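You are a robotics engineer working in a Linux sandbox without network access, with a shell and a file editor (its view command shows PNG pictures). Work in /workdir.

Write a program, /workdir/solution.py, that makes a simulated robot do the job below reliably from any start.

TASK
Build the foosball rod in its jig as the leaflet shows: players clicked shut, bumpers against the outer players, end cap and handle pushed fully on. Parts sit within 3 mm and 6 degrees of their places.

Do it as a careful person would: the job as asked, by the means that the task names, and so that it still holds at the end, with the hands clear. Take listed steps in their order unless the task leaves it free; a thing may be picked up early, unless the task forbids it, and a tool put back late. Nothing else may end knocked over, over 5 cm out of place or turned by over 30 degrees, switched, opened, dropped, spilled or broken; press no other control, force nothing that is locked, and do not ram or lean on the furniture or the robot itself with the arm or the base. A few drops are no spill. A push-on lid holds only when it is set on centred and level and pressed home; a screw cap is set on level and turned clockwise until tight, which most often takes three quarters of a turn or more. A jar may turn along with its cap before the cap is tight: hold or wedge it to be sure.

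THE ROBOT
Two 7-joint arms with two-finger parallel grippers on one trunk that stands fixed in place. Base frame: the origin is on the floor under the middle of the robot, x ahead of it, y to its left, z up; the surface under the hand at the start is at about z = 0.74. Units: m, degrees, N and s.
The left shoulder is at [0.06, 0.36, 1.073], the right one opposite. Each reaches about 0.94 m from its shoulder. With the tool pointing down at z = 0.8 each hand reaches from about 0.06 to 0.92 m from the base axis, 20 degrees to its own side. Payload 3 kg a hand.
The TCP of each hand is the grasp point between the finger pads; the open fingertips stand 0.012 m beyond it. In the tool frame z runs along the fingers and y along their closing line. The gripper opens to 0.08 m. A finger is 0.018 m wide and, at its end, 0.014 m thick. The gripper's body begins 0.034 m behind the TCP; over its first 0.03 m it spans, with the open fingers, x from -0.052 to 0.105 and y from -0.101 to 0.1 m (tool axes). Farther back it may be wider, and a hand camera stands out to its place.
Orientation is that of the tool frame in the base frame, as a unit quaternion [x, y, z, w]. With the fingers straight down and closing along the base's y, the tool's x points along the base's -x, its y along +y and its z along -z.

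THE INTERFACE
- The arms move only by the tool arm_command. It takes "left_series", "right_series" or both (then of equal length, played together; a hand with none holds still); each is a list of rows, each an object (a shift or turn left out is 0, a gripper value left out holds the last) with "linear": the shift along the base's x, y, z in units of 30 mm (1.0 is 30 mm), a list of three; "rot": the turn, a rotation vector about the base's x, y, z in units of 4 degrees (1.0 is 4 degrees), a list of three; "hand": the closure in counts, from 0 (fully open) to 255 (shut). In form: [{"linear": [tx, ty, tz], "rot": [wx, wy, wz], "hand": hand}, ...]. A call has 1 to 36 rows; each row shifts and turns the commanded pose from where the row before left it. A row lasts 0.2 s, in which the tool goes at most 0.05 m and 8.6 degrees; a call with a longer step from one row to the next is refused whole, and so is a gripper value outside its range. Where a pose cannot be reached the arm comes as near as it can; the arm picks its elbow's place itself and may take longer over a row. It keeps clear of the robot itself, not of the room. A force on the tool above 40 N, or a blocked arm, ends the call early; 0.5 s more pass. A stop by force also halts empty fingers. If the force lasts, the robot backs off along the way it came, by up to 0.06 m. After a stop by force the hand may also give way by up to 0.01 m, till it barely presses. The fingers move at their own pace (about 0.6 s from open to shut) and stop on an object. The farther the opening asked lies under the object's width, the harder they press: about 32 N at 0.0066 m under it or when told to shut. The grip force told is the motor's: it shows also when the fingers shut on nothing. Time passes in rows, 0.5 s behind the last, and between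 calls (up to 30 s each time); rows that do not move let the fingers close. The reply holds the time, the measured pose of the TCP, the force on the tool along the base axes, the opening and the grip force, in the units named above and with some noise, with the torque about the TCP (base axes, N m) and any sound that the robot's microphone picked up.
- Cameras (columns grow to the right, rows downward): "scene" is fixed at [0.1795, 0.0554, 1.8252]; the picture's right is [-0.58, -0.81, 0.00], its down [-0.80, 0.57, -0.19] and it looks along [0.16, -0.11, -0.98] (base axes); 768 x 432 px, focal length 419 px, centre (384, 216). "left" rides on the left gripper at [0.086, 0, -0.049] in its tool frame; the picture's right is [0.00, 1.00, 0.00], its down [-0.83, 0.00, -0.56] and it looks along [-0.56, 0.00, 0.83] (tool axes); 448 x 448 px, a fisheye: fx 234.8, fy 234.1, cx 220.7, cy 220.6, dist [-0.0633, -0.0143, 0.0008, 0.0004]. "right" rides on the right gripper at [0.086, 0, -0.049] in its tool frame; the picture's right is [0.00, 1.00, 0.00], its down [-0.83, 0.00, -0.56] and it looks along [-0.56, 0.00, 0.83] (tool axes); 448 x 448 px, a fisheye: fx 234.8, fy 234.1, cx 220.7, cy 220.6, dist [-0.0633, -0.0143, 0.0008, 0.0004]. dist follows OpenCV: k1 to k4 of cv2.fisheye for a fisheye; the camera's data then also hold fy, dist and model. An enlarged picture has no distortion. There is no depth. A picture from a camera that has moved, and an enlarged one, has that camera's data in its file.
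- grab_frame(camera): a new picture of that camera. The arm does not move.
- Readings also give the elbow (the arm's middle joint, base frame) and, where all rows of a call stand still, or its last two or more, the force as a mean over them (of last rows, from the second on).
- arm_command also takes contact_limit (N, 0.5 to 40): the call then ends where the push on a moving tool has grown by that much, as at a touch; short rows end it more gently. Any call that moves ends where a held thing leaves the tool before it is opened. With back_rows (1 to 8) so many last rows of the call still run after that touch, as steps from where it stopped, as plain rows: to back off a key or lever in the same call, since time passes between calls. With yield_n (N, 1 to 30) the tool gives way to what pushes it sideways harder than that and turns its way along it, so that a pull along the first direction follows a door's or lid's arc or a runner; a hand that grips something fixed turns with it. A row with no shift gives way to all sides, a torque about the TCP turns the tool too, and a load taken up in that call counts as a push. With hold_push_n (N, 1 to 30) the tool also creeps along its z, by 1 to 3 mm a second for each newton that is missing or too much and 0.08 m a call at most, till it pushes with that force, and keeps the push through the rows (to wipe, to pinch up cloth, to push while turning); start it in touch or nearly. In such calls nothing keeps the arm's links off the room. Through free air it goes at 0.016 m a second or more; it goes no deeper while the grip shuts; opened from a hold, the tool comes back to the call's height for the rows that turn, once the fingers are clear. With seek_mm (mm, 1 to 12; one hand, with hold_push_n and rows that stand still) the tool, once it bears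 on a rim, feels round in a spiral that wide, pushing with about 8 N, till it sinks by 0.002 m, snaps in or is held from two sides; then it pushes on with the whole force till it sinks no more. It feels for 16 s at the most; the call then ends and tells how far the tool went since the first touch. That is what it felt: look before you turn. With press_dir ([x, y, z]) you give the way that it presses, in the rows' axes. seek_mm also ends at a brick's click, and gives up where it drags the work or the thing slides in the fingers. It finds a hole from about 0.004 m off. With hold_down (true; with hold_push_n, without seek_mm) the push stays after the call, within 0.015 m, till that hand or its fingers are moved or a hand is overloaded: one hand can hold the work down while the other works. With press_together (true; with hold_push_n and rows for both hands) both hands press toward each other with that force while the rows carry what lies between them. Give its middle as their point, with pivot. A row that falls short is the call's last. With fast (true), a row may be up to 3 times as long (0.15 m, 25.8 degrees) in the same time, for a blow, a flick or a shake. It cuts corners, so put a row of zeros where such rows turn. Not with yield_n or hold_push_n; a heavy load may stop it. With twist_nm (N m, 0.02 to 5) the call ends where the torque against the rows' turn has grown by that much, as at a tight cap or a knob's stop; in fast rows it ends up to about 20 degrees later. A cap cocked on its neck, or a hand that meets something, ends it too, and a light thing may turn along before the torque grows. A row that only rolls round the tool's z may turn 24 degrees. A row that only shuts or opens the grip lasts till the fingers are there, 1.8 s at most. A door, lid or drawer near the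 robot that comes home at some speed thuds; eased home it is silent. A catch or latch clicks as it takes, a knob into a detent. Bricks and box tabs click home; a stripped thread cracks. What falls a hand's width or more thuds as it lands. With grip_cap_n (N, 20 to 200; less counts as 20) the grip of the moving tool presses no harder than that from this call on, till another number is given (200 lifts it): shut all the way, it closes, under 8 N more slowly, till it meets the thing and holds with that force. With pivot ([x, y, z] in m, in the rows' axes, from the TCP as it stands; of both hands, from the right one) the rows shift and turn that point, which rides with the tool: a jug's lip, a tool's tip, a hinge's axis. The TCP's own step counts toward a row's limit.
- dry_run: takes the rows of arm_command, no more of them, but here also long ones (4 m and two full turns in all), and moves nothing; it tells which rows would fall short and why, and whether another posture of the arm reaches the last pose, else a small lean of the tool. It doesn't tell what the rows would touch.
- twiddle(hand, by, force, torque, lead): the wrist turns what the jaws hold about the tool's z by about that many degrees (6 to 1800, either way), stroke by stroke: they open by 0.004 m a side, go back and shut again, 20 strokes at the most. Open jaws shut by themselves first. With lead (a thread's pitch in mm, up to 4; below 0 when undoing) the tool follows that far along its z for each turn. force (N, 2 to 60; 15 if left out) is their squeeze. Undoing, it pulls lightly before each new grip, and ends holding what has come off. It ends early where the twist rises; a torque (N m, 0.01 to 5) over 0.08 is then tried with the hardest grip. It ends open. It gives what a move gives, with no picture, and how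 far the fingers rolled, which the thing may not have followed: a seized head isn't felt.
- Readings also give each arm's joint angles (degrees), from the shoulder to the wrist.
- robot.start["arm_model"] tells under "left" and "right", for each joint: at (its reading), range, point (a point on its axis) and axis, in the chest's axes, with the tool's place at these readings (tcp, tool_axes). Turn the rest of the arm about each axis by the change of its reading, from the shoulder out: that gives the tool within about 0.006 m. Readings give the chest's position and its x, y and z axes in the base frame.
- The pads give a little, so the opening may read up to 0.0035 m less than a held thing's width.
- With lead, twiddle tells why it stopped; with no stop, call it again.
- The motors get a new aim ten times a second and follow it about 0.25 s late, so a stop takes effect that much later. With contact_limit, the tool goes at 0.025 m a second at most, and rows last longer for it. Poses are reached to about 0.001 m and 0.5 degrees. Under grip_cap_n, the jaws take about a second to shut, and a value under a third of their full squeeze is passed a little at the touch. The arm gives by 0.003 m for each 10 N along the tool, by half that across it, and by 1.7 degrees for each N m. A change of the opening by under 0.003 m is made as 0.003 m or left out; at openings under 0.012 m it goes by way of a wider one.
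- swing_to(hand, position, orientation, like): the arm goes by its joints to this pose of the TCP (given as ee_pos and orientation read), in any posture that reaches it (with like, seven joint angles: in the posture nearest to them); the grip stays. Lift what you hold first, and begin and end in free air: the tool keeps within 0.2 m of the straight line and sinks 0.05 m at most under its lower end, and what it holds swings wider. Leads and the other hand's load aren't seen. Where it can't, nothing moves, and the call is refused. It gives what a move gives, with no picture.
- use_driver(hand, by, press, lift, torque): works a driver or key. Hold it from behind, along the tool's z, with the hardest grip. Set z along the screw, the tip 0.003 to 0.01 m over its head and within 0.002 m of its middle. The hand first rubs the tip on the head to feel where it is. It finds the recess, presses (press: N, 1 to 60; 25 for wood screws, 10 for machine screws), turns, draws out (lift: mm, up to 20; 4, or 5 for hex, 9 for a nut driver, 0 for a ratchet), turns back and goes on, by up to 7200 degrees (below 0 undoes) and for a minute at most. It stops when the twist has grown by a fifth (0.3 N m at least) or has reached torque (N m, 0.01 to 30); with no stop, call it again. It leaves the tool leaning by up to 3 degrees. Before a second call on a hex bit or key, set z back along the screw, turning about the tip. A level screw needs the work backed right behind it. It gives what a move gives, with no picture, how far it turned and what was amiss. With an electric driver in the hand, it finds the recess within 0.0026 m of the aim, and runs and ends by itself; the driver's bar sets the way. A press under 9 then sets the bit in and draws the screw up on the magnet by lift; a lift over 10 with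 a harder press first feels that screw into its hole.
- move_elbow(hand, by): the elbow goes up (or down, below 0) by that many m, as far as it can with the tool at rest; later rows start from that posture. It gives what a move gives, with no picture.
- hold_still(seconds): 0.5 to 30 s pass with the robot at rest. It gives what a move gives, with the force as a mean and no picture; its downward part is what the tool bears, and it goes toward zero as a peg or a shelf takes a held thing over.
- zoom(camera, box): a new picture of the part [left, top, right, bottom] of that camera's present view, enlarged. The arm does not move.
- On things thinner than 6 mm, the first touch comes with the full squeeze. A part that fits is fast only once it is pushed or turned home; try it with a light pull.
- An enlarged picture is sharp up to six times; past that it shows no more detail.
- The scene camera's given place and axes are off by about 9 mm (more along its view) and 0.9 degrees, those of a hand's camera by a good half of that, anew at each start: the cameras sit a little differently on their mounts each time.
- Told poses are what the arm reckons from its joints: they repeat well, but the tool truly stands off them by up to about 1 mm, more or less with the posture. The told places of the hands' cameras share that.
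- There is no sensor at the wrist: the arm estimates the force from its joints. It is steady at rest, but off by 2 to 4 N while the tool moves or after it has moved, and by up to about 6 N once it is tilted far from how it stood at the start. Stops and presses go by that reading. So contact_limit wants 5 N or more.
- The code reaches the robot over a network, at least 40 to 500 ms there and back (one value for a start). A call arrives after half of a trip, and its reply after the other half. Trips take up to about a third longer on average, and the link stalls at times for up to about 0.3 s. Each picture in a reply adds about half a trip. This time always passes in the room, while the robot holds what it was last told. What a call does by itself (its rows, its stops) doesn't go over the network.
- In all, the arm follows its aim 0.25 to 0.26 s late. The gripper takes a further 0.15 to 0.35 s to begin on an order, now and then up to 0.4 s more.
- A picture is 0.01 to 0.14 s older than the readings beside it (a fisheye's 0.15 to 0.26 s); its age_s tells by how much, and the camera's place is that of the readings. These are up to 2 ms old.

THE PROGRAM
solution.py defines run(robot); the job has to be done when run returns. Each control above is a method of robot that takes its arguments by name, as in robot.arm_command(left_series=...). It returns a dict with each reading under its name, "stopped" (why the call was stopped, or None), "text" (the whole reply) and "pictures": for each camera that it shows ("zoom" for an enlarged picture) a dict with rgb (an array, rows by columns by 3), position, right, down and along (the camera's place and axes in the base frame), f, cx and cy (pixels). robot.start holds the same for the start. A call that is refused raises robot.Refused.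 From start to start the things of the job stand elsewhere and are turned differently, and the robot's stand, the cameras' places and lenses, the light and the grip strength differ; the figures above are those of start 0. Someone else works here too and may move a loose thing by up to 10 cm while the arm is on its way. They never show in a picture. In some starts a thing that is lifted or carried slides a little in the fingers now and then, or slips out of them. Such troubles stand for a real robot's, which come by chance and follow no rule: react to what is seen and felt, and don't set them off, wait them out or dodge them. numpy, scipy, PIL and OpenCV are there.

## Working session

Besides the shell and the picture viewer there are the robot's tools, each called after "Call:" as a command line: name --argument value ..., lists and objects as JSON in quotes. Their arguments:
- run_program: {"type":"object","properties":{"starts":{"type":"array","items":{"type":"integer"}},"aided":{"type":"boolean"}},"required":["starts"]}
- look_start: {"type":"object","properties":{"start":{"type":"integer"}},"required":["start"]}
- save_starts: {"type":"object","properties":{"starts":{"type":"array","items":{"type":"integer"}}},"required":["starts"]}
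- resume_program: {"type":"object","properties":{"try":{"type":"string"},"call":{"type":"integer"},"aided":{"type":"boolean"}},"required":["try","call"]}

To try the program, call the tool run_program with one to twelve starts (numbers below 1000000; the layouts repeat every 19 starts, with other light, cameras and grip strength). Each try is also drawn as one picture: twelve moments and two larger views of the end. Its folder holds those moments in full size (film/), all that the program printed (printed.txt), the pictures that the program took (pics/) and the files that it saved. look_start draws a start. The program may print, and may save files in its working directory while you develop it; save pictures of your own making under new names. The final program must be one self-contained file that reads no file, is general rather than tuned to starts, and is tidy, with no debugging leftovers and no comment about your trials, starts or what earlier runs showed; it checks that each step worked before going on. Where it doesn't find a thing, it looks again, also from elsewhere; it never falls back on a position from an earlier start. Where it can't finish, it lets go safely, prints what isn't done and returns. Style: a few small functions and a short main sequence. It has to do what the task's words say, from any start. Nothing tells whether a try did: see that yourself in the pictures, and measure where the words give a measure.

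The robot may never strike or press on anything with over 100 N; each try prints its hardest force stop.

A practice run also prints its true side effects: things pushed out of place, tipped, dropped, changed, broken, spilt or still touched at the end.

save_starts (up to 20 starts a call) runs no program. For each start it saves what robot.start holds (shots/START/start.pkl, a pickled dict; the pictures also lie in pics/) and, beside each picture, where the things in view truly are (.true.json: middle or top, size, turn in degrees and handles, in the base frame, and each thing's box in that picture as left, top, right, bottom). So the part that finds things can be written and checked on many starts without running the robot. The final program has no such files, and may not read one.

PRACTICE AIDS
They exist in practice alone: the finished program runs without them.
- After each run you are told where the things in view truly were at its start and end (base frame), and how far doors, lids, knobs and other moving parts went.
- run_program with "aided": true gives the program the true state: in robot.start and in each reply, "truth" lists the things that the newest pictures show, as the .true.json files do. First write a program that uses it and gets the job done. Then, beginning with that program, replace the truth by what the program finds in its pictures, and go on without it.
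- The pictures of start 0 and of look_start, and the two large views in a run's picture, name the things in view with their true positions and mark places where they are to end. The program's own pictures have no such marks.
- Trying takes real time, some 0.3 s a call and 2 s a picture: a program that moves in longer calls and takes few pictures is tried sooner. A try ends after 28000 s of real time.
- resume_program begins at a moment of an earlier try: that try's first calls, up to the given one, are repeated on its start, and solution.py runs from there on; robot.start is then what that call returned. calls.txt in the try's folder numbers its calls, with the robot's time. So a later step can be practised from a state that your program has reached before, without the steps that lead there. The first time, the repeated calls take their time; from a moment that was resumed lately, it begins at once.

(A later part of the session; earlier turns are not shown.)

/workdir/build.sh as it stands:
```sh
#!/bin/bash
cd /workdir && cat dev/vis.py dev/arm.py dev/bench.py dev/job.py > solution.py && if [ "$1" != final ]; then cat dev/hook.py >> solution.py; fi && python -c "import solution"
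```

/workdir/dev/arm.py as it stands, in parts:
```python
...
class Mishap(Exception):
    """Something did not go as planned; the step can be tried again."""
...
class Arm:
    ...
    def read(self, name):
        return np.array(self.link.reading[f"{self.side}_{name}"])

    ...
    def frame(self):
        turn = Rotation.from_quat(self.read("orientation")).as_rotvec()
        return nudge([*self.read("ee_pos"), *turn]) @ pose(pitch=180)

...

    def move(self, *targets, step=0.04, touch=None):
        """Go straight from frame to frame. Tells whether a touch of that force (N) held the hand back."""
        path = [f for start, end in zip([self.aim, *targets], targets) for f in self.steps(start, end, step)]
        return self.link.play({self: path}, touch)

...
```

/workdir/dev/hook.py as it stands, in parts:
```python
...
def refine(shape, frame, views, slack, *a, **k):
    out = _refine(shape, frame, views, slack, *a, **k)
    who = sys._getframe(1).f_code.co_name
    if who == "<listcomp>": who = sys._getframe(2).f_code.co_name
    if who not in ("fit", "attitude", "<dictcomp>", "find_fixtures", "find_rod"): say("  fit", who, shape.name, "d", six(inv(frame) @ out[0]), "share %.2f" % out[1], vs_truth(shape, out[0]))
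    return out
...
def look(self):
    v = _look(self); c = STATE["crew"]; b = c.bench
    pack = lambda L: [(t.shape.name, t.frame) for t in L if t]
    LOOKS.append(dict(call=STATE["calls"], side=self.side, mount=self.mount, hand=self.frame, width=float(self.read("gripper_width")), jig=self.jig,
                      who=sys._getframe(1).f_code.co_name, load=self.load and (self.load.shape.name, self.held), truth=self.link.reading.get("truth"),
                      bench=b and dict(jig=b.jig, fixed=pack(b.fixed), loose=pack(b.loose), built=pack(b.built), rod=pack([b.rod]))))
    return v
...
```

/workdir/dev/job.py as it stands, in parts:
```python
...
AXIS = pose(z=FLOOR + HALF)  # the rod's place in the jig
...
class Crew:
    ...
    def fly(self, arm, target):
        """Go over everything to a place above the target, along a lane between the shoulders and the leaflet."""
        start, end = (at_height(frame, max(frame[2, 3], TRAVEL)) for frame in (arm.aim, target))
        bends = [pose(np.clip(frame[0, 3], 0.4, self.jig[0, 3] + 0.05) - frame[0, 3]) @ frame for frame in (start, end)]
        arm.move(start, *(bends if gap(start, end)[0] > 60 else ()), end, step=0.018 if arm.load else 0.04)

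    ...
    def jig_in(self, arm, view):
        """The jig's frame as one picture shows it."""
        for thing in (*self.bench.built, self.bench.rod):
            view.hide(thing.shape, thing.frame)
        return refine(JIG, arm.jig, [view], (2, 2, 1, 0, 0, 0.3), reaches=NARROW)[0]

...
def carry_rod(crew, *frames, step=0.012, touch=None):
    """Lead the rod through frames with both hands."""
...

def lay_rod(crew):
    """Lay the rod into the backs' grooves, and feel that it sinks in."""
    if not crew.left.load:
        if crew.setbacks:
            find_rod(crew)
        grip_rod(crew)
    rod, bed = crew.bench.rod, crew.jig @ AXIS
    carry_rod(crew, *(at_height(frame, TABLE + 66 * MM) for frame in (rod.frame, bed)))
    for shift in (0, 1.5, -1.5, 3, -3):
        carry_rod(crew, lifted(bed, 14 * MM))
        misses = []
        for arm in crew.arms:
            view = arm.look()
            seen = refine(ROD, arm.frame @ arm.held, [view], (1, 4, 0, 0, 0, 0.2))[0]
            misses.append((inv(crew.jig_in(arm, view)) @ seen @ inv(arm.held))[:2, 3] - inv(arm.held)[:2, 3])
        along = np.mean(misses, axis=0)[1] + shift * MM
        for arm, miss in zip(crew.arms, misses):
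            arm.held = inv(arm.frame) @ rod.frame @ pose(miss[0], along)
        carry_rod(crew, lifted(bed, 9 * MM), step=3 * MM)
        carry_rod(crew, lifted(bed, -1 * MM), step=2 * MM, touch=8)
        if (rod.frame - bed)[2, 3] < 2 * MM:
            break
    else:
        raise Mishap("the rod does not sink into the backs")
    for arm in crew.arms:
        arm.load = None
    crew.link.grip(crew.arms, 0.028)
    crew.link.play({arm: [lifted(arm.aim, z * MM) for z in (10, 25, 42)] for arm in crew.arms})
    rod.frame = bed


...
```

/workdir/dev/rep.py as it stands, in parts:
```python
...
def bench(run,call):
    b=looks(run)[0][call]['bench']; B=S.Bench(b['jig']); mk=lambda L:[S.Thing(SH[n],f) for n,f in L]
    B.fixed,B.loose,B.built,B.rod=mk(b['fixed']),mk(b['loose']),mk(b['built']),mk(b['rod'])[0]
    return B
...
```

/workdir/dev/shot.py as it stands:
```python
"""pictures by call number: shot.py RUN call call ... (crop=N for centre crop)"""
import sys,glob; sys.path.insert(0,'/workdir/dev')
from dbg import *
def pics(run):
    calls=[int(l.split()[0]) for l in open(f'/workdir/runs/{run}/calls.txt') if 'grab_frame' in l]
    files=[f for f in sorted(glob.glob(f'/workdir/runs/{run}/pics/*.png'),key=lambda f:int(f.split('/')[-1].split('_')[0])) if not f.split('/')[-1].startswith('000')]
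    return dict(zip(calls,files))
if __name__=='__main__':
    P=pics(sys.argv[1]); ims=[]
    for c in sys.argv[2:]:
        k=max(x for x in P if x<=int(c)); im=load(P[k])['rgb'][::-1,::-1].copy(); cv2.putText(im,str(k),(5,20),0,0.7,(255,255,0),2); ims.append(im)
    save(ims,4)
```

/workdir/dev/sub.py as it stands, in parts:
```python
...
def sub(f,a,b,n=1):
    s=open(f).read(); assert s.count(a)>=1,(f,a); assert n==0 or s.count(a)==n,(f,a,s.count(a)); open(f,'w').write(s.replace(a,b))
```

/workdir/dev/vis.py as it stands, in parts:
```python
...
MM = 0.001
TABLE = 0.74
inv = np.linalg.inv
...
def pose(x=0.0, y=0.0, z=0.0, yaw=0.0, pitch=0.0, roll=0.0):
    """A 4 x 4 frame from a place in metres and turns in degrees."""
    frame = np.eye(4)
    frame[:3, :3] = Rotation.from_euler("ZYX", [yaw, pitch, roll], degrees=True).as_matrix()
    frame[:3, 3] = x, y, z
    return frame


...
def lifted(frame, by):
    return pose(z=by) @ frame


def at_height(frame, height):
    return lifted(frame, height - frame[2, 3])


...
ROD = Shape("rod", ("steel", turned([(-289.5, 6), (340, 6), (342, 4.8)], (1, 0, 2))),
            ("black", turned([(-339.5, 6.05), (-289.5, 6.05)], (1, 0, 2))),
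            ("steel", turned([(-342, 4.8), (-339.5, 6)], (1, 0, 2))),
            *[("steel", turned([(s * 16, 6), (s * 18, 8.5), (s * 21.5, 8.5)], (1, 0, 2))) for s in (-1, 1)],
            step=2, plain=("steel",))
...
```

```bash
cd /workdir && awk '{printf "%s:%s:%s ", $1,$2,substr($4,1,4)} END{print ""}' runs/085_start1009/calls.txt | fold -w 200; ls runs/085_start1009/film
```

```text
1:4.9:arm_ 2:6.9:swin 3:10.6:arm_ 4:16.2:arm_ 5:16.7:grab 6:18.4:arm_ 7:23.8:arm_ 8:24.3:grab 9:27.7:arm_ 10:28.3:grab 11:31.3:arm_ 12:31.7:grab 13:34.5:arm_ 14:35.0:grab 15:37.7:arm_ 16:38.2:grab 17:
41.0:arm_ 18:41.5:grab 19:46.8:arm_ 20:52.7:arm_ 21:53.3:grab 22:56.5:arm_ 23:57.0:grab 24:59.9:arm_ 25:60.4:grab 26:63.3:arm_ 27:63.8:grab 28:66.4:arm_ 29:66.9:grab 30:69.7:arm_ 31:70.2:grab 32:73.5:
arm_ 33:74.0:grab 34:76.5:arm_ 35:76.9:grab 36:80.5:arm_ 37:81.0:grab 38:84.5:arm_ 39:88.3:arm_ 40:88.8:grab 41:91.2:arm_ 42:91.8:grab 43:95.2:arm_ 44:95.7:grab 45:102.1:arm_ 46:108.5:arm_ 47:110.1:ar
m_ 48:110.6:grab 49:113.2:arm_ 50:113.7:grab 51:115.2:arm_ 52:116.5:arm_ 53:118.4:arm_ 54:120.4:arm_ 55:121.7:arm_ 56:123.1:arm_ 57:129.3:arm_ 58:130.5:arm_ 59:130.9:grab 60:132.3:arm_ 61:133.5:arm_ 6
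2:134.7:arm_ 63:135.9:arm_ 64:138.1:arm_ 65:140.1:arm_ 66:141.7:arm_ 67:143.2:arm_ 68:144.3:arm_ 69:144.7:grab 70:149.0:arm_ 71:150.4:arm_ 72:151.1:grab 73:153.6:arm_ 74:154.2:grab 75:155.6:arm_ 76:15
6.8:arm_ 77:158.1:arm_ 78:159.2:arm_ 79:161.2:arm_ 80:162.7:arm_ 81:164.2:arm_ 82:165.7:arm_ 83:171.1:arm_ 84:172.2:arm_ 85:172.7:grab 86:174.3:arm_ 87:176.5:arm_ 88:178.8:arm_ 89:180.4:arm_ 90:181.8:
arm_ 91:183.0:arm_ 92:183.5:grab 93:188.4:arm_ 94:190.3:swin 95:193.9:arm_ 96:195.5:arm_ 97:196.1:grab 98:198.4:arm_ 99:198.9:grab 100:200.4:arm_ 101:201.7:arm_ 102:203.0:arm_ 103:204.1:arm_ 104:206.0
:arm_ 105:208.2:arm_ 106:209.7:arm_ 107:211.3:arm_ 108:215.4:arm_ 109:216.9:arm_ 110:220.0:arm_ 111:221.8:arm_ 112:223.2:arm_ 113:224.5:arm_ 114:225.1:grab 115:232.1:arm_ 116:233.5:arm_ 117:234.0:grab
 118:236.6:arm_ 119:237.1:grab 120:238.6:arm_ 121:240.6:arm_ 122:243.0:arm_ 123:244.6:arm_ 124:246.1:arm_ 125:250.7:arm_ 126:252.0:arm_ 127:252.5:grab 128:254.0:arm_ 129:255.1:arm_ 130:257.5:arm_ 131:
259.4:arm_ 132:260.8:arm_ 133:262.4:arm_ 134:263.5:arm_ 135:264.1:grab 136:269.1:arm_ 137:273.7:arm_ 138:275.2:arm_ 139:275.8:grab 140:278.5:arm_ 141:278.9:grab 142:280.3:arm_ 143:282.5:arm_ 144:284.8
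:arm_ 145:286.1:arm_ 146:287.6:arm_ 147:290.1:arm_ 148:291.5:arm_ 149:294.7:arm_ 150:296.4:arm_ 151:297.8:arm_ 152:299.1:arm_ 153:299.6:grab 154:305.3:arm_ 155:309.5:arm_ 156:310.9:arm_ 157:311.4:grab
 158:313.8:arm_ 159:314.2:grab 160:315.6:arm_ 161:317.6:arm_ 162:319.2:arm_ 163:320.7:arm_ 164:322.3:arm_ 165:324.7:arm_ 166:326.0:arm_ 167:329.3:arm_ 168:331.1:arm_ 169:332.4:arm_ 170:333.9:arm_ 171:
334.4:grab 172:340.3:arm_ 173:344.6:arm_ 174:345.8:arm_ 175:346.3:grab 176:348.8:arm_ 177:349.3:grab 178:350.8:arm_ 179:352.9:arm_ 180:354.6:arm_ 181:356.0:arm_ 182:357.4:arm_ 183:360.8:arm_ 184:362.2
:arm_ 185:365.3:arm_ 186:367.1:arm_ 187:368.7:arm_ 188:370.1:arm_ 189:370.6:grab 190:376.9:arm_ 191:380.3:swin 192:382.3:swin 193:386.1:arm_ 194:387.6:arm_ 195:388.1:grab 196:390.9:arm_ 197:391.4:grab
 198:392.9:arm_ 199:394.9:arm_ 200:397.0:arm_ 201:398.4:arm_ 202:399.8:arm_ 203:401.9:arm_ 204:403.6:arm_ 205:405.2:arm_ 206:406.3:arm_ 207:407.9:arm_ 208:409.3:arm_ 209:410.5:arm_ 210:413.9:arm_ 211:
415.8:swin 212:418.5:swin 213:422.6:arm_ 214:424.6:arm_ 215:425.1:grab 216:428.4:arm_ 217:429.1:grab 218:432.3:arm_ 219:432.7:grab 220:436.2:arm_ 221:436.7:grab 222:445.3:arm_ 223:447.9:swin 224:449.9
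:swin 225:453.2:arm_ 226:455.1:arm_ 227:455.6:grab 228:458.5:arm_ 229:459.0:grab 230:460.5:arm_ 231:461.7:arm_ 232:463.7:arm_ 233:465.7:arm_ 234:467.3:arm_ 235:468.7:arm_ 236:474.1:arm_ 237:475.4:arm_
 238:478.7:arm_ 239:480.6:arm_ 240:482.1:arm_ 241:483.5:arm_ 242:484.0:grab 243:489.8:arm_ 244:491.8:swin 245:494.4:swin 246:499.1:arm_ 247:500.7:arm_ 248:502.0:arm_ 249:507.0:arm_ 250:508.5:arm_ 251:
509.6:arm_ 252:510.1:grab 253:510.8:grab 254:512.6:arm_ 255:514.6:arm_ 256:516.3:arm_ 257:517.9:arm_ 258:519.0:arm_ 259:520.3:arm_ 260:521.4:arm_ 261:523.4:arm_ 262:525.0:arm_ 263:530.0:arm_ 264:531.3
:arm_ 265:531.7:grab 266:532.5:grab 267:534.1:arm_ 268:536.1:arm_ 269:537.8:arm_ 270:539.4:arm_ 271:543.8:arm_ 272:547.8:arm_ 273:549.2:arm_ 274:549.6:grab 275:552.3:arm_ 276:552.8:grab 277:554.4:arm_
 278:555.5:arm_ 279:557.5:arm_ 280:559.6:arm_ 281:561.0:arm_ 282:562.5:arm_ 283:569.2:arm_ 284:570.5:arm_ 285:571.0:grab 286:572.5:arm_ 287:573.7:arm_ 288:576.0:arm_ 289:577.7:arm_ 290:579.1:arm_ 291:
580.4:arm_ 292:582.0:arm_ 293:583.4:arm_ 294:586.8:arm_ 295:587.9:arm_ 296:592.5:arm_ 297:594.2:arm_ 298:594.6:grab 299:597.2:arm_ 300:597.7:grab 301:599.1:arm_ 302:600.4:arm_ 303:601.5:arm_ 304:602.7
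:arm_ 305:604.6:arm_ 306:606.7:arm_ 307:608.2:arm_ 308:609.9:arm_ 309:611.5:arm_ 310:613.1:arm_ 311:614.4:arm_ 312:616.0:arm_ 313:617.6:arm_ 314:618.9:arm_ 315:623.4:arm_ 316:629.5:arm_ 317:631.5:arm_
 318:631.9:grab 319:635.2:arm_ 320:635.8:grab 321:639.0:arm_ 322:639.4:grab 323:642.6:arm_ 324:643.2:grab 325:649.3:arm_ 326:649.8:grab 327:653.5:arm_ 328:654.0:grab 329:658.6:arm_ 330:659.1:grab 331:
663.3:arm_ 332:665.8:swin 333:667.9:swin 334:671.8:arm_ 335:672.3:grab 336:677.2:arm_ 337:679.3:swin 338:681.9:swin 339:685.6:arm_ 340:686.2:grab 341:691.0:arm_ 342:693.6:swin 343:695.6:swin 344:699.0
:arm_ 345:699.4:grab 346:704.1:arm_ 347:706.3:swin 348:709.0:swin 349:711.4:arm_ 350:711.9:grab 351:715.7:arm_ 352:716.2:grab 353:720.7:arm_ 354:721.2:grab 355:724.9:arm_ 356:725.4:grab 357:729.2:arm_
 358:729.7:grab 359:734.3:arm_ 360:734.8:grab 361:739.7:arm_ 362:742.3:swin 363:744.5:swin 364:748.6:arm_ 365:749.1:grab 366:752.9:arm_ 367:753.5:grab 368:758.6:arm_ 369:760.7:swin 370:763.2:swin 371:
767.2:arm_ 372:767.7:grab 373:771.7:arm_ 374:772.3:grab 375:777.3:arm_ 376:782.5:arm_ 377:784.1:arm_ 378:784.6:grab 379:787.6:arm_ 380:788.1:grab 381:792.4:arm_ 382:793.0:grab 383:796.5:arm_ 384:796.9
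:grab 385:802.9:arm_ 386:807.8:arm_ 387:808.5:grab 388:811.7:arm_ 389:812.2:grab 390:815.5:arm_ 391:815.9:grab 392:819.4:arm_ 393:820.0:grab 394:826.8:arm_ 395:831.0:arm_ 396:831.5:grab 397:835.1:arm_
 398:835.6:grab 399:840.1:arm_ 400:840.6:grab 401:844.3:arm_ 402:844.8:grab 403:849.8:arm_ 404:853.7:swin 405:856.0:swin 406:859.5:arm_ 407:860.1:grab 408:864.5:arm_ 409:866.8:swin 410:869.7:swin 411:
873.1:arm_ 412:873.6:grab 413:877.8:arm_ 414:880.6:swin 415:882.9:swin 416:886.7:arm_ 417:887.2:grab 418:891.9:arm_ 419:894.2:swin 420:897.0:swin 421:900.8:arm_ 422:901.3:grab 423:906.3:arm_ 424:909.1
:swin 425:911.4:swin 426:914.4:arm_ 427:914.8:grab 428:918.5:arm_ 429:920.8:swin 430:923.7:swin 431:926.3:arm_ 432:926.8:grab 433:930.5:arm_ 434:933.3:swin 435:935.6:swin 436:939.3:arm_ 437:939.8:grab
 438:944.3:arm_ 439:946.6:swin 440:949.5:swin 441:953.3:arm_ 442:953.7:grab 443:958.4:arm_ 444:962.6:arm_ 445:964.1:arm_ 446:964.6:grab 447:967.1:arm_ 448:967.6:grab 449:969.0:arm_ 450:970.3:arm_ 451:
972.3:arm_ 452:974.4:arm_ 453:975.8:arm_ 454:977.4:arm_ 455:984.2:arm_ 456:985.3:arm_ 457:985.8:grab 458:987.4:arm_ 459:989.6:arm_ 460:991.4:arm_ 461:993.0:arm_ 462:994.3:arm_ 463:995.9:arm_ 464:997.1
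:arm_ 465:1000.6:arm_ 466:1002.6:arm_ 467:1006.9:arm_ 468:1011.8:arm_ 469:1012.3:grab 470:1016.9:arm_ 471:1017.5:grab 472:1021.6:arm_ 473:1022.0:grab 474:1026.3:arm_ 475:1026.8:grab 476:1031.3:arm_ 47
7:1031.8:grab 478:1036.4:arm_ 479:1036.8:grab 480:1040.6:arm_ 481:1041.1:grab 482:1046.2:arm_ 483:1050.1:arm_ 484:1052.0:arm_ 485:1052.4:grab 486:1057.2:arm_ 487:1057.7:grab 488:1060.9:arm_ 489:1061.4
:grab 490:1064.6:arm_ 491:1065.2:grab 492:1068.7:arm_ 493:1069.1:grab 494:1077.0:arm_ 495:1077.5:grab 496:1080.7:arm_ 497:1081.2:grab 498:1084.5:arm_ 499:1084.9:grab 500:1088.3:arm_ 501:1088.8:grab 50
2:1096.4:arm_ 503:1101.5:arm_ 504:1102.0:grab 505:1106.7:arm_ 506:1107.1:grab 507:1111.4:arm_ 508:1116.2:arm_ 509:1116.7:grab 510:1122.0:arm_ 511:1125.0:swin 512:1127.0:swin 513:1131.2:arm_ 514:1131.7
:grab 515:1136.9:arm_ 516:1139.2:swin 517:1141.8:swin 518:1145.7:arm_ 519:1146.2:grab 520:1151.1:arm_ 521:1153.7:swin 522:1155.7:swin 523:1159.8:arm_ 524:1160.2:grab 525:1165.3:arm_ 526:1167.4:swin 52
7:1170.0:swin 528:1172.7:swin 529:1175.0:swin 530:1178.4:arm_ 531:1178.9:grab 532:1182.6:arm_ 533:1183.1:grab 534:1187.8:arm_ 535:1190.1:swin 536:1193.0:swin 537:1195.6:arm_ 538:1196.2:grab 539:1199.8
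:arm_ 540:1202.6:swin 541:1204.8:swin 542:1207.8:arm_ 543:1208.3:grab 544:1212.2:arm_ 545:1214.5:swin 546:1217.3:swin 547:1221.0:arm_ 548:1221.6:grab 549:1226.2:arm_ 550:1229.2:arm_ 551:1229.8:grab 55
2:1233.8:arm_ 553:1236.7:swin 554:1239.0:swin 555:1242.8:arm_ 556:1243.3:grab 557:1247.8:arm_ 558:1250.1:swin 559:1252.9:swin 560:1255.5:swin 561:1257.5:swin 562:1260.8:arm_ 563:1261.3:grab 564:1265.8
:arm_ 565:1267.9:swin 566:1270.5:swin 567:1274.3:arm_ 568:1274.8:grab 569:1279.5:arm_ 570:1282.1:swin 571:1284.1:swin 572:1287.8:arm_ 573:1288.3:grab 574:1293.2:arm_ 575:1295.5:swin 576:1298.2:swin 57
7:1300.6:arm_ 578:1301.2:grab 579:1304.6:arm_ 580:1305.1:grab 581:1309.6:arm_ 582:1310.1:grab 583:1313.7:arm_ 584:1314.2:grab 585:1318.7:arm_ 586:1319.2:grab 587:1322.5:arm_ 588:1323.1:grab 589:1327.9
:arm_ 590:1328.4:grab 591:1331.9:arm_ 592:1332.4:grab 593:1334.5:arm_ 594:1335.8:arm_ 595:1337.0:arm_ 596:1338.1:arm_ 597:1339.3:arm_ 598:1340.4:arm_ 599:1344.2:arm_ 
00_0s.png
01_47s.png
02_102s.png
03_149s.png
04_211s.png
05_329s.png
06_461s.png
07_709s.png
08_831s.png
09_976s.png
10_1208s.png
11_1344s.png
```

```bash
cd /workdir && python dev/shot.py 085_start1009 274 276 298 300 318 320 322 324
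```

```text
(no output)
```

View /workdir/pics/m.png

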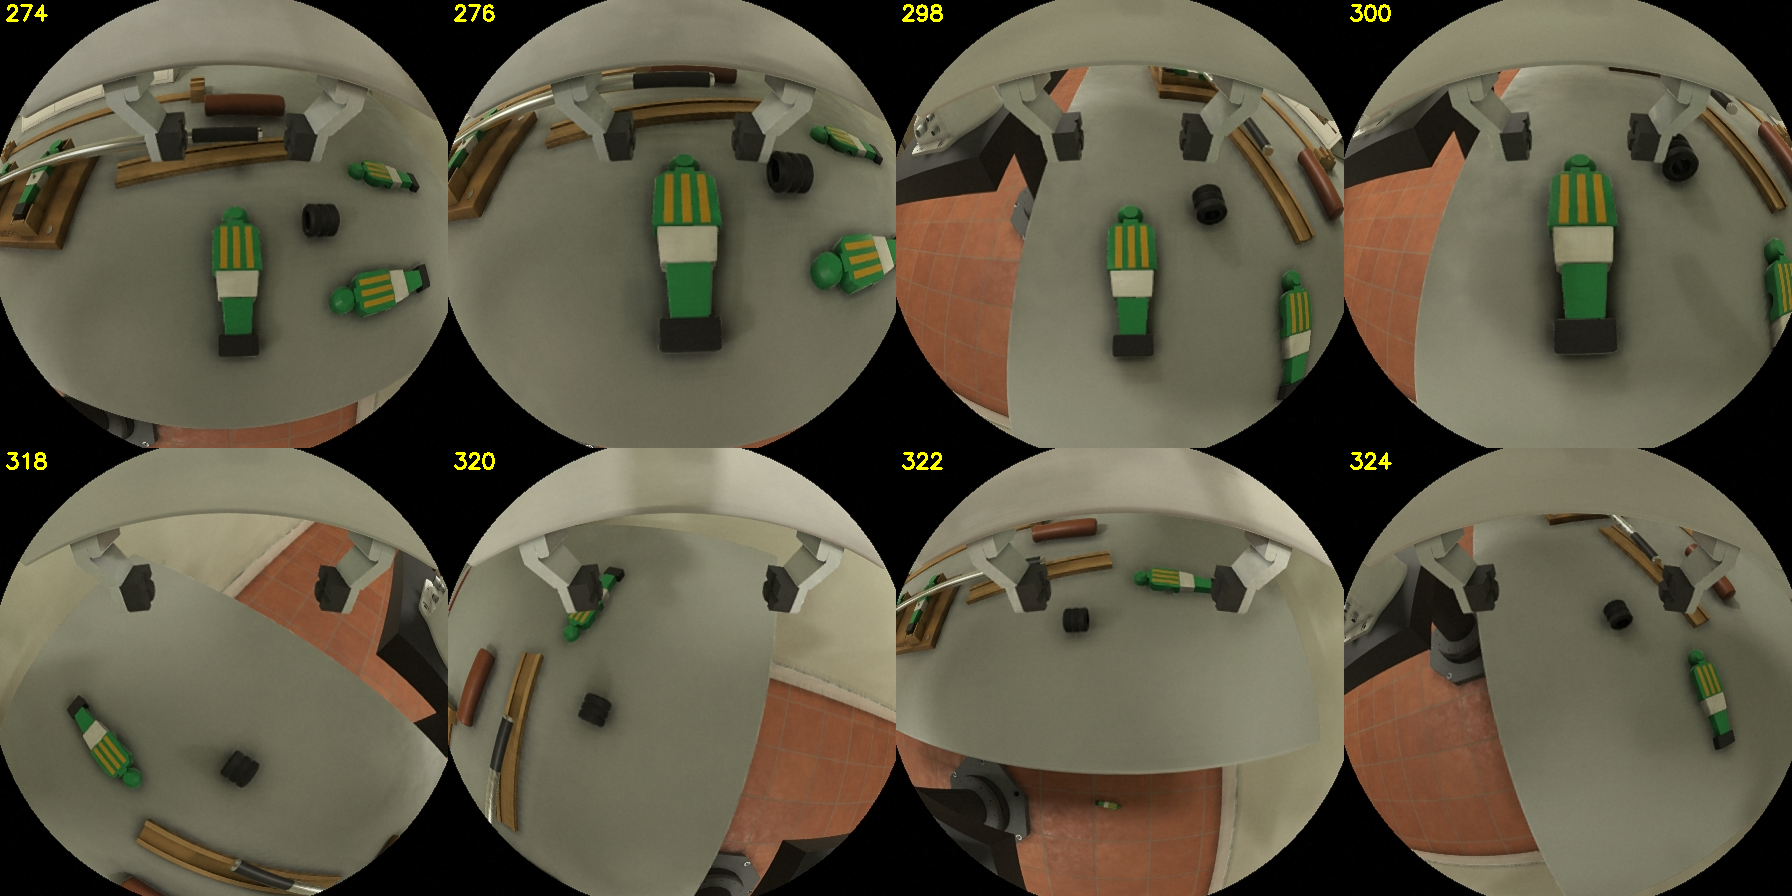

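```bash
cd /workdir; cat dev/slips.py dev/drops.py
```

```text
import glob,re,sys
for f in sorted(sum((glob.glob(f'/workdir/runs/{a}*/log.txt') for a in sys.argv[1:]),[])):
    out=[];last=None
    for l in open(f):
        if not l.startswith('['): continue
        c=l[1:].split()[0]
        if '] take ' in l: out.append(' '+{'back':'b','front':'f','bumper':'u','cap':'c','handle':'h'}[re.search(r'take (?:player |end )?(\w+)',l).group(1)]+('L' if ' left ' in l else 'R'))
        if 'fit look_at_load' in l and c!=last:
            last=c; d=[float(x) for x in re.search(r'd \[([^\]]*)\]',l).group(1).split()]
            if max(abs(d[0])/1.5,abs(d[2]),abs(d[4])/1.5)>2: out.append('(%.0f,%.0f,p%.0f)'%(d[0],d[2],d[4]))
        if 'left the tool' in l: out.append('!!r'+re.search(r'row (\d+)',l).group(1))
    print(f.split('/')[3],''.join(out))
import glob,re
for f in sorted(glob.glob('/workdir/runs/0[3-9]*/log.txt')):
    L=[l for l in open(f) if l.startswith('[')]
    last=None
    for i,l in enumerate(L):
        if '] take ' in l: last=l
        if 'left the tool' in l and last and re.search('bumper|cap|handle',last):
            nxt=[x.strip()[:130] for x in L[i:i+40] if re.search(r'(examine|->|new) +(end )?(bumper|cap|handle)',x)][:3]
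            print(f.split('/')[3], last.strip()[:80], '| LEFT', l.split(']')[0], re.search(r'row (\d+)',l).group(1))
            for x in nxt: print('      ',x)
```

```bash
cd /workdir && python dev/slips.py 05 06 07 08 2>/dev/null | grep '!!' | cut -c1-140 | head -70; grep -h -B6 -A1 'left the tool' runs/07[1-3]*/log.txt runs/084*/log.txt | grep -E 'left the tool' | cut -c1-260 | head -20
```

```text
054_start46  fR fR fR!!r2
055_start60  bR bR(-0,-1,p-4) bL hR cL uL uR!!r6 uR!!r1 uR fL fL fR fL fR uL uR cL hR
055_start62  bR bL bR bR hR cL uL uR fR fR fR!!r5 fR!!r2 fR fR fR uL uR(-3,1,p-1) cL hR!!r2 hR
056_start61  bR!!r2 bR bL(2,-2,p-7) bL hR cL uR uL fR fR fL fR fR uL uR(-4,1,p-1) cL cL cL hR
058_start66  bL bR bL bL uL fR fR fR!!r14 fR fR fR fR uL uR cL cL cL cL cL cL cL cL
058_start67  bR bL bL bL hR uR uL fR!!r6 fR fR fR fL fL fR fR uL uR cL hR
058_start68  bR bR bL bL!!r3 bL hR uR uL fR fR fR fR uL uR cL hR
058_start69  bL bR!!r10 bR bR bL hR cL uL uR fR fL fR fR!!r2 fR uL uR cL hR
065_start66  bL bR bL bL bL(-1,-0,p-4) cL uL fR fR fR(2,-1,p-4) fR fR uL uR uR cL hR!!r2
065_start74  bR(0,-2,p-4) bR bL bL hR uR fR!!r7 fR fR!!r2 fR fL fR fR uL(-5,2,p-1) uR(-3,0,p-1) cL hR
065_start79  bR bR bL hR cL uL uR fR fR fR fR(1,-1,p-5) fR uL uR cL hR!!r2 hR
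065_start80  bR(0,-1,p-4) bL bL hR!!r2 hR cL uR uL fR fR fL!!r2 fR fR(-0,-2,p-3) fR fR uL uL!!r8 uL uL uR cL hR
067_start74  bR bR bL bL hR uR fR fR!!r9!!r9
069_start85  bL bR(1,-2,p-4) bL!!r16 bL cL uL fR fR fR fR fR uL uR cL hR cL cL
069_start89  bR!!r8 bL(1,-1,p-4) bL bR bR hR uL fL fL fR fR uL uR(-5,1,p-1) cL hR
072_start96  bL bR!!r1 bR(1,-2,p-4) bL hR uL uR fR fR fR fR fR fR uL uR!!r7
073_start109  bR!!r14 bR bR(1,-0,p-4) bL bL bL hR cL uR uL fR fR fR fR uL uR cL hR
073_start117  bR bR bL!!r2 bL hR cL uR uL fR!!r1 fR fR fR fR fR fR uL uR(-4,1,p-1) cL hR!!r2 hR!!r2 hR
084_start275  bL bR(1,-2,p-3) bL bL bL cL uL fR fR fR fR fR!!r2 fR uL uR cL hR
084_start329  bL bR bL!!r22 bL hR cL uL uR fR fR fR fR(0,-1,p-4) fR fR uL uR cL(0,3,p-1) hR
084_start338  bR bL bL bL hR uL uR fR fR!!r2 fR fR fR fR uL uR cL hR
[83 152s]   note [] stopped in row 1 (right hand): the held thing left the tool; the commanded pose is now the measured one
[410 712s]   note [] stopped in row 7 (right hand): the held thing left the tool; the commanded pose is now the measured one
[55 96s]   note [] stopped in row 14 (right hand): the held thing left the tool; the commanded pose is now the measured one
[98 150s]   note [] stopped in row 2 (left hand): the held thing left the tool; the commanded pose is now the measured one
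[227 341s]   note [] stopped in row 1 (right hand): the held thing left the tool; the commanded pose is now the measured one
[539 827s]   note [] stopped in row 2 (right hand): the held thing left the tool; the commanded pose is now the measured one
[570 874s]   note [] stopped in row 2 (right hand): the held thing left the tool; the commanded pose is now the measured one
[341 532s]   note [] stopped in row 2 (right hand): the held thing left the tool; the commanded pose is now the measured one
[110 194s]   note [] stopped in row 22 (left hand): the held thing left the tool; the commanded pose is now the measured one
[219 396s]   note [] stopped in row 2 (right hand): the held thing left the tool; the commanded pose is now the measured one
```

```bash
cd /workdir && cat dev/sub.py && cat > /tmp/e1.py <<'EOF'
exec(open('dev/sub.py').read())
sub(J, '''def lay_rod(crew):
    """Lay the rod into the backs' grooves, and feel that it sinks in."""
''', '''def sink_rod(crew, shift):
    """Look how far the rod is off the grooves, and lower it with a shift (mm) along them. Tells whether it sank in."""
    rod, bed, holds, misses = crew.bench.rod, crew.jig @ AXIS, {arm: arm.held for arm in crew.arms}, {}
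    for arm, held in holds.items():
        view = arm.look()
        seen = refine(ROD, arm.frame @ held, [view], (1, 4, 0, 0, 0, 0.2))[0]
        misses[arm] = (inv(crew.jig_in(arm, view)) @ seen @ inv(held) - inv(held))[:2, 3]
    along = misses[crew.right][1] + shift * MM  # the black band shows more plainly than the bare end
    for arm, (across, _) in misses.items():
        arm.held = inv(arm.frame) @ rod.frame @ pose(across, along)
    carry_rod(crew, lifted(bed, 9 * MM), step=3 * MM)
    carry_rod(crew, lifted(bed, -1 * MM), step=2 * MM, touch=8)
    if (rod.frame - bed)[2, 3] < 2 * MM:
        return True
    carry_rod(crew, lifted(bed, 14 * MM))
    for arm, held in holds.items():
        arm.held = held
    return False


def lay_rod(crew):
    """Lay the rod into the backs' grooves, and feel that it sinks in."""
''')
s=open(J).read()
a=s.index('''    carry_rod(crew, *(at_height(frame, TABLE + 66 * MM) for frame in (rod.frame, bed)))''')
b=s.index('''        raise Mishap("the rod does not sink into the backs")''')
s=s[:a]+'''    carry_rod(crew, *(at_height(frame, TABLE + 66 * MM) for frame in (rod.frame, bed)))
    carry_rod(crew, lifted(bed, 14 * MM))
    if not any(sink_rod(crew, shift) for shift in (0, 1.5, -1.5, 3, -3, 5, -5)):
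'''+s[b:]
open(J,'w').write(s)
sub(A, '''    def move(self, *targets, step=0.04, touch=None):
        """Go straight from frame to frame. Tells whether a touch of that force (N) held the hand back."""
''','''    def move(self, *targets, step=None, touch=None):
        """Go straight from frame to frame. Tells whether a touch of that force (N) held the hand back."""
        step = step or (0.018 if self.load else 0.04)
''')
sub(J, ''', end, step=0.018 if arm.load else 0.04)''', ''', end)''')
EOF
python /tmp/e1.py && grep -n "lay_rod\|who" dev/hook.py | head; ./build.sh && python -c "import solution"
```

```text
A,B,J,V,H='dev/arm.py','dev/bench.py','dev/job.py','dev/vis.py','dev/hook.py'
def sub(f,a,b,n=1):
    s=open(f).read(); assert s.count(a)>=1,(f,a); assert n==0 or s.count(a)==n,(f,a,s.count(a)); open(f,'w').write(s.replace(a,b))
37:    who = sys._getframe(1).f_code.co_name
38:    if who == "<listcomp>": who = sys._getframe(2).f_code.co_name
39:    if who not in ("fit", "attitude", "<dictcomp>", "find_fixtures", "find_rod"): say("  fit", who, shape.name, "d", six(inv(frame) @ out[0]), "share %.2f" % out[1], vs_truth(shape, out[0]))
87:                      who=sys._getframe(1).f_code.co_name, load=self.load and (self.load.shape.name, self.held), truth=self.link.reading.get("truth"),
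```

Call:
run_program --starts '[1006,1009,120,121]' --aided true

```text
start 1006: the program ran to its end; ended at 957 s after 520 calls; force stops 0; side effects: none; picture: runs/086_start1006/film.png
truly, at the start (base frame, m): player back middle [0.442, 0.089, 0.748], turned 52.0 degrees; player back middle [0.59, 0.313, 0.748], turned -47.0 degrees; player back middle [0.783, 0.215, 0.748], turned 153.0 degrees; steel rod middle [0.747, -0.087, 0.768], turned -5.0 degrees; rubber bumper middle [0.564, 0.09, 0.757], turned 65.0 degrees; rubber bumper middle [0.589, -0.394, 0.757], turned 12.0 degrees; end cap middle [0.601, 0.168, 0.756], turned -115.0 degrees; striped player front middle [0.496, -0.323, 0.745], turned 174.0 degrees; striped player front middle [0.494, -0.54, 0.745], turned 139.0 degrees; striped player front middle [0.486, -0.169, 0.745], turned -11.0 degrees; rod handle middle [0.611, -0.494, 0.76], turned 103.0 degrees; short parts rest middle [0.583, 0.13, 0.744], turned -115.0 degrees; long parts rest middle [0.605, -0.463, 0.744], turned -78.0 degrees; rod rest middle [0.747, -0.087, 0.754], turned -95.0 degrees
truly, at the end (base frame, m): player back middle [0.598, -0.28, 0.778], turned -90.0 degrees; player back middle [0.599, -0.021, 0.778], turned -90.0 degrees; player back middle [0.598, -0.15, 0.778], turned -90.0 degrees; steel rod middle [0.61, -0.149, 0.781], turned 0.0 degrees; rubber bumper middle [0.611, 0.005, 0.78], turned 0.0 degrees; rubber bumper middle [0.61, -0.306, 0.78], turned 0.0 degrees; end cap middle [0.611, 0.187, 0.78], turned 180.0 degrees; striped player front middle [0.598, -0.149, 0.787], turned -91.0 degrees; striped player front middle [0.598, -0.279, 0.787], turned -91.0 degrees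; striped player front middle [0.599, -0.02, 0.787], turned -91.0 degrees; rod handle middle [0.61, -0.487, 0.781], turned 0.0 degrees; long parts rest middle [0.605, -0.462, 0.744], turned -78.0 degrees; short parts rest middle [0.584, 0.13, 0.744], turned -115.0 degrees
[519] The foosball rod is built.

start 1009: the program ran to its end; ended at 1156 s after 590 calls; force stops 0; side effects: none; picture: runs/086_start1009/film.png
truly, at the start (base frame, m): player back middle [0.334, -0.019, 0.748], turned 43.0 degrees; player back middle [0.352, 0.099, 0.748], turned -82.0 degrees; player back middle [0.366, 0.19, 0.748], turned 30.0 degrees; steel rod middle [0.624, -0.261, 0.768], turned 3.0 degrees; rubber bumper middle [0.518, 0.07, 0.757], turned 95.0 degrees; rubber bumper middle [0.467, -0.443, 0.757], turned 10.0 degrees; end cap middle [0.511, 0.157, 0.756], turned -85.0 degrees; striped player front middle [0.339, -0.433, 0.745], turned 121.0 degrees; striped player front middle [0.364, -0.519, 0.745], turned -92.0 degrees; striped player front middle [0.458, -0.688, 0.745], turned -5.0 degrees; rod handle middle [0.486, -0.543, 0.76], turned 101.0 degrees; short parts rest middle [0.515, 0.115, 0.744], turned -85.0 degrees; long parts rest middle [0.48, -0.511, 0.744], turned -80.0 degrees; rod rest middle [0.624, -0.26, 0.754], turned -87.0 degrees; leaflet middle [0.8, -0.22, 0.873], turned -90.0 degrees
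truly, at the end (base frame, m): player back middle [0.447, -0.33, 0.778], turned -90.0 degrees; player back middle [0.448, -0.2, 0.778], turned -90.0 degrees; player back middle [0.448, -0.071, 0.778], turned -90.0 degrees; steel rod middle [0.46, -0.199, 0.781], turned 0.0 degrees; rubber bumper middle [0.461, -0.045, 0.78], turned 0.0 degrees; rubber bumper middle [0.459, -0.356, 0.78], turned 0.0 degrees; end cap middle [0.461, 0.137, 0.78], turned 180.0 degrees; striped player front middle [0.448, -0.2, 0.787], turned -89.0 degrees; striped player front middle [0.448, -0.071, 0.787], turned -90.0 degrees; striped player front middle [0.447, -0.329, 0.787], turned -90.0 degrees; rod handle middle [0.459, -0.537, 0.781], turned 1.0 degrees; long parts rest middle [0.482, -0.511, 0.744], turned -81.0 degrees; penetrating oil can middle [0.92, 0.34, 0.821], turned -80.0 degrees; short parts rest middle [0.516, 0.115, 0.744], turned -85.0 degrees; pencil middle [0.9, -0.68, 0.744], turned -62.0 degrees; rod rest middle [0.624, -0.261, 0.754], turned -87.0 degrees
[100] player back: the part has left the fingers
[156] player back: the part has left the fingers
[589] The foosball rod is built.

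start 120: the program ran to its end; ended at 1521 s after 818 calls; force stops 0; side effects: none; picture: runs/086_start120/film.png
truly, at the start (base frame, m): player back middle [0.264, -0.189, 0.748], turned 135.0 degrees; player back middle [0.369, 0.103, 0.748], turned -36.0 degrees; player back middle [0.366, 0.269, 0.748], turned 7.0 degrees; steel rod middle [0.527, -0.118, 0.768], turned 0.0 degrees; rubber bumper middle [0.462, 0.082, 0.757], turned 94.0 degrees; rubber bumper middle [0.424, -0.441, 0.757], turned 12.0 degrees; end cap middle [0.457, 0.169, 0.756], turned -86.0 degrees; striped player front middle [0.304, -0.623, 0.745], turned 97.0 degrees; striped player front middle [0.622, -0.411, 0.745], turned -164.0 degrees; striped player front middle [0.299, -0.352, 0.745], turned -103.0 degrees; rod handle middle [0.446, -0.541, 0.76], turned 103.0 degrees; short parts rest middle [0.46, 0.127, 0.744], turned -86.0 degrees; leaflet middle [0.691, -0.049, 0.873], turned -87.0 degrees; rod rest middle [0.528, -0.118, 0.754], turned -90.0 degrees; long parts rest middle [0.44, -0.51, 0.744], turned -78.0 degrees
truly, at the end (base frame, m): player back middle [0.398, -0.15, 0.778], turned -90.0 degrees; player back middle [0.397, -0.28, 0.778], turned -90.0 degrees; player back middle [0.398, -0.021, 0.778], turned -90.0 degrees; steel rod middle [0.41, -0.149, 0.781], turned 0.0 degrees; rubber bumper middle [0.411, 0.005, 0.78], turned 0.0 degrees; rubber bumper middle [0.409, -0.306, 0.78], turned 0.0 degrees; end cap middle [0.411, 0.186, 0.78], turned 180.0 degrees; striped player front middle [0.398, -0.15, 0.787], turned -90.0 degrees; striped player front middle [0.398, -0.021, 0.787], turned -90.0 degrees; striped player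 front middle [0.397, -0.28, 0.787], turned -89.0 degrees; rod handle middle [0.409, -0.487, 0.781], turned 0.0 degrees; long parts rest middle [0.438, -0.51, 0.744], turned -78.0 degrees; penetrating oil can middle [0.87, 0.39, 0.821], turned -80.0 degrees; pencil middle [0.85, -0.63, 0.744], turned -62.0 degrees; short parts rest middle [0.46, 0.128, 0.744], turned -87.0 degrees; bag of sugar middle [0.87, 0.75, 0.809], turned -102.0 degrees
[62] player back: the part has left the fingers
[133] player back: the part has left the fingers
[163] player back: the part has left the fingers
[194] player back: the part has left the fingers
[221] player back: the part has left the fingers
[627] bumpers: the part has left the fingers
[817] The foosball rod is built.

start 121: the program ran to its end; ended at 1034 s after 592 calls; force stops 0; side effects: none; picture: runs/086_start121/film.png
truly, at the start (base frame, m): player back middle [0.448, 0.293, 0.748], turned 35.0 degrees; player back middle [0.341, 0.303, 0.748], turned 146.0 degrees; player back middle [0.501, 0.482, 0.748], turned -8.0 degrees; steel rod middle [0.649, 0.053, 0.768], turned -3.0 degrees; rubber bumper middle [0.572, 0.292, 0.757], turned 88.0 degrees; rubber bumper middle [0.58, -0.225, 0.757], turned -7.0 degrees; end cap middle [0.574, 0.379, 0.756], turned -92.0 degrees; striped player front middle [0.4, -0.203, 0.745], turned 21.0 degrees; striped player front middle [0.425, -0.477, 0.745], turned -91.0 degrees; striped player front middle [0.463, -0.334, 0.745], turned -9.0 degrees; rod handle middle [0.57, -0.327, 0.76], turned 85.0 degrees; short parts rest middle [0.573, 0.337, 0.744], turned -92.0 degrees; leaflet middle [0.806, -0.1, 0.873], turned -88.0 degrees; long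 parts rest middle [0.574, -0.295, 0.744], turned -97.0 degrees; rod rest middle [0.65, 0.053, 0.754], turned -93.0 degrees; lid middle [0.97, 0.54, 0.893], turned -80.0 degrees
truly, at the end (base frame, m): player back middle [0.498, -0.129, 0.778], turned -90.0 degrees; player back middle [0.498, 0.129, 0.778], turned -90.0 degrees; player back middle [0.498, 0.0, 0.778], turned -90.0 degrees; steel rod middle [0.51, 0.001, 0.781], turned 0.0 degrees; rubber bumper middle [0.51, 0.156, 0.78], turned 0.0 degrees; rubber bumper middle [0.509, -0.156, 0.78], turned 0.0 degrees; end cap middle [0.511, 0.337, 0.78], turned 0.0 degrees; striped player front middle [0.498, 0.0, 0.787], turned -90.0 degrees; striped player front middle [0.498, -0.129, 0.787], turned -91.0 degrees; striped player front middle [0.498, 0.13, 0.787], turned -90.0 degrees; rod handle middle [0.509, -0.336, 0.781], turned 0.0 degrees; short parts rest middle [0.575, 0.337, 0.744], turned -92.0 degrees; lid middle [0.97, 0.54, 0.893], turned -80.0 degrees; long parts rest middle [0.573, -0.295, 0.744], turned -96.0 degrees; penetrating oil can middle [0.97, 0.54, 0.821], turned -80.0 degrees; pencil middle [0.95, -0.48, 0.744], turned -62.0 degrees
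[56] player back: the part has left the fingers
[130] player back: the part has left the fingers
[196] making room for the rod: the player front is no longer under the hand
[219] making room for the rod: the player front is no longer under the hand
[591] The foosball rod is built.
```

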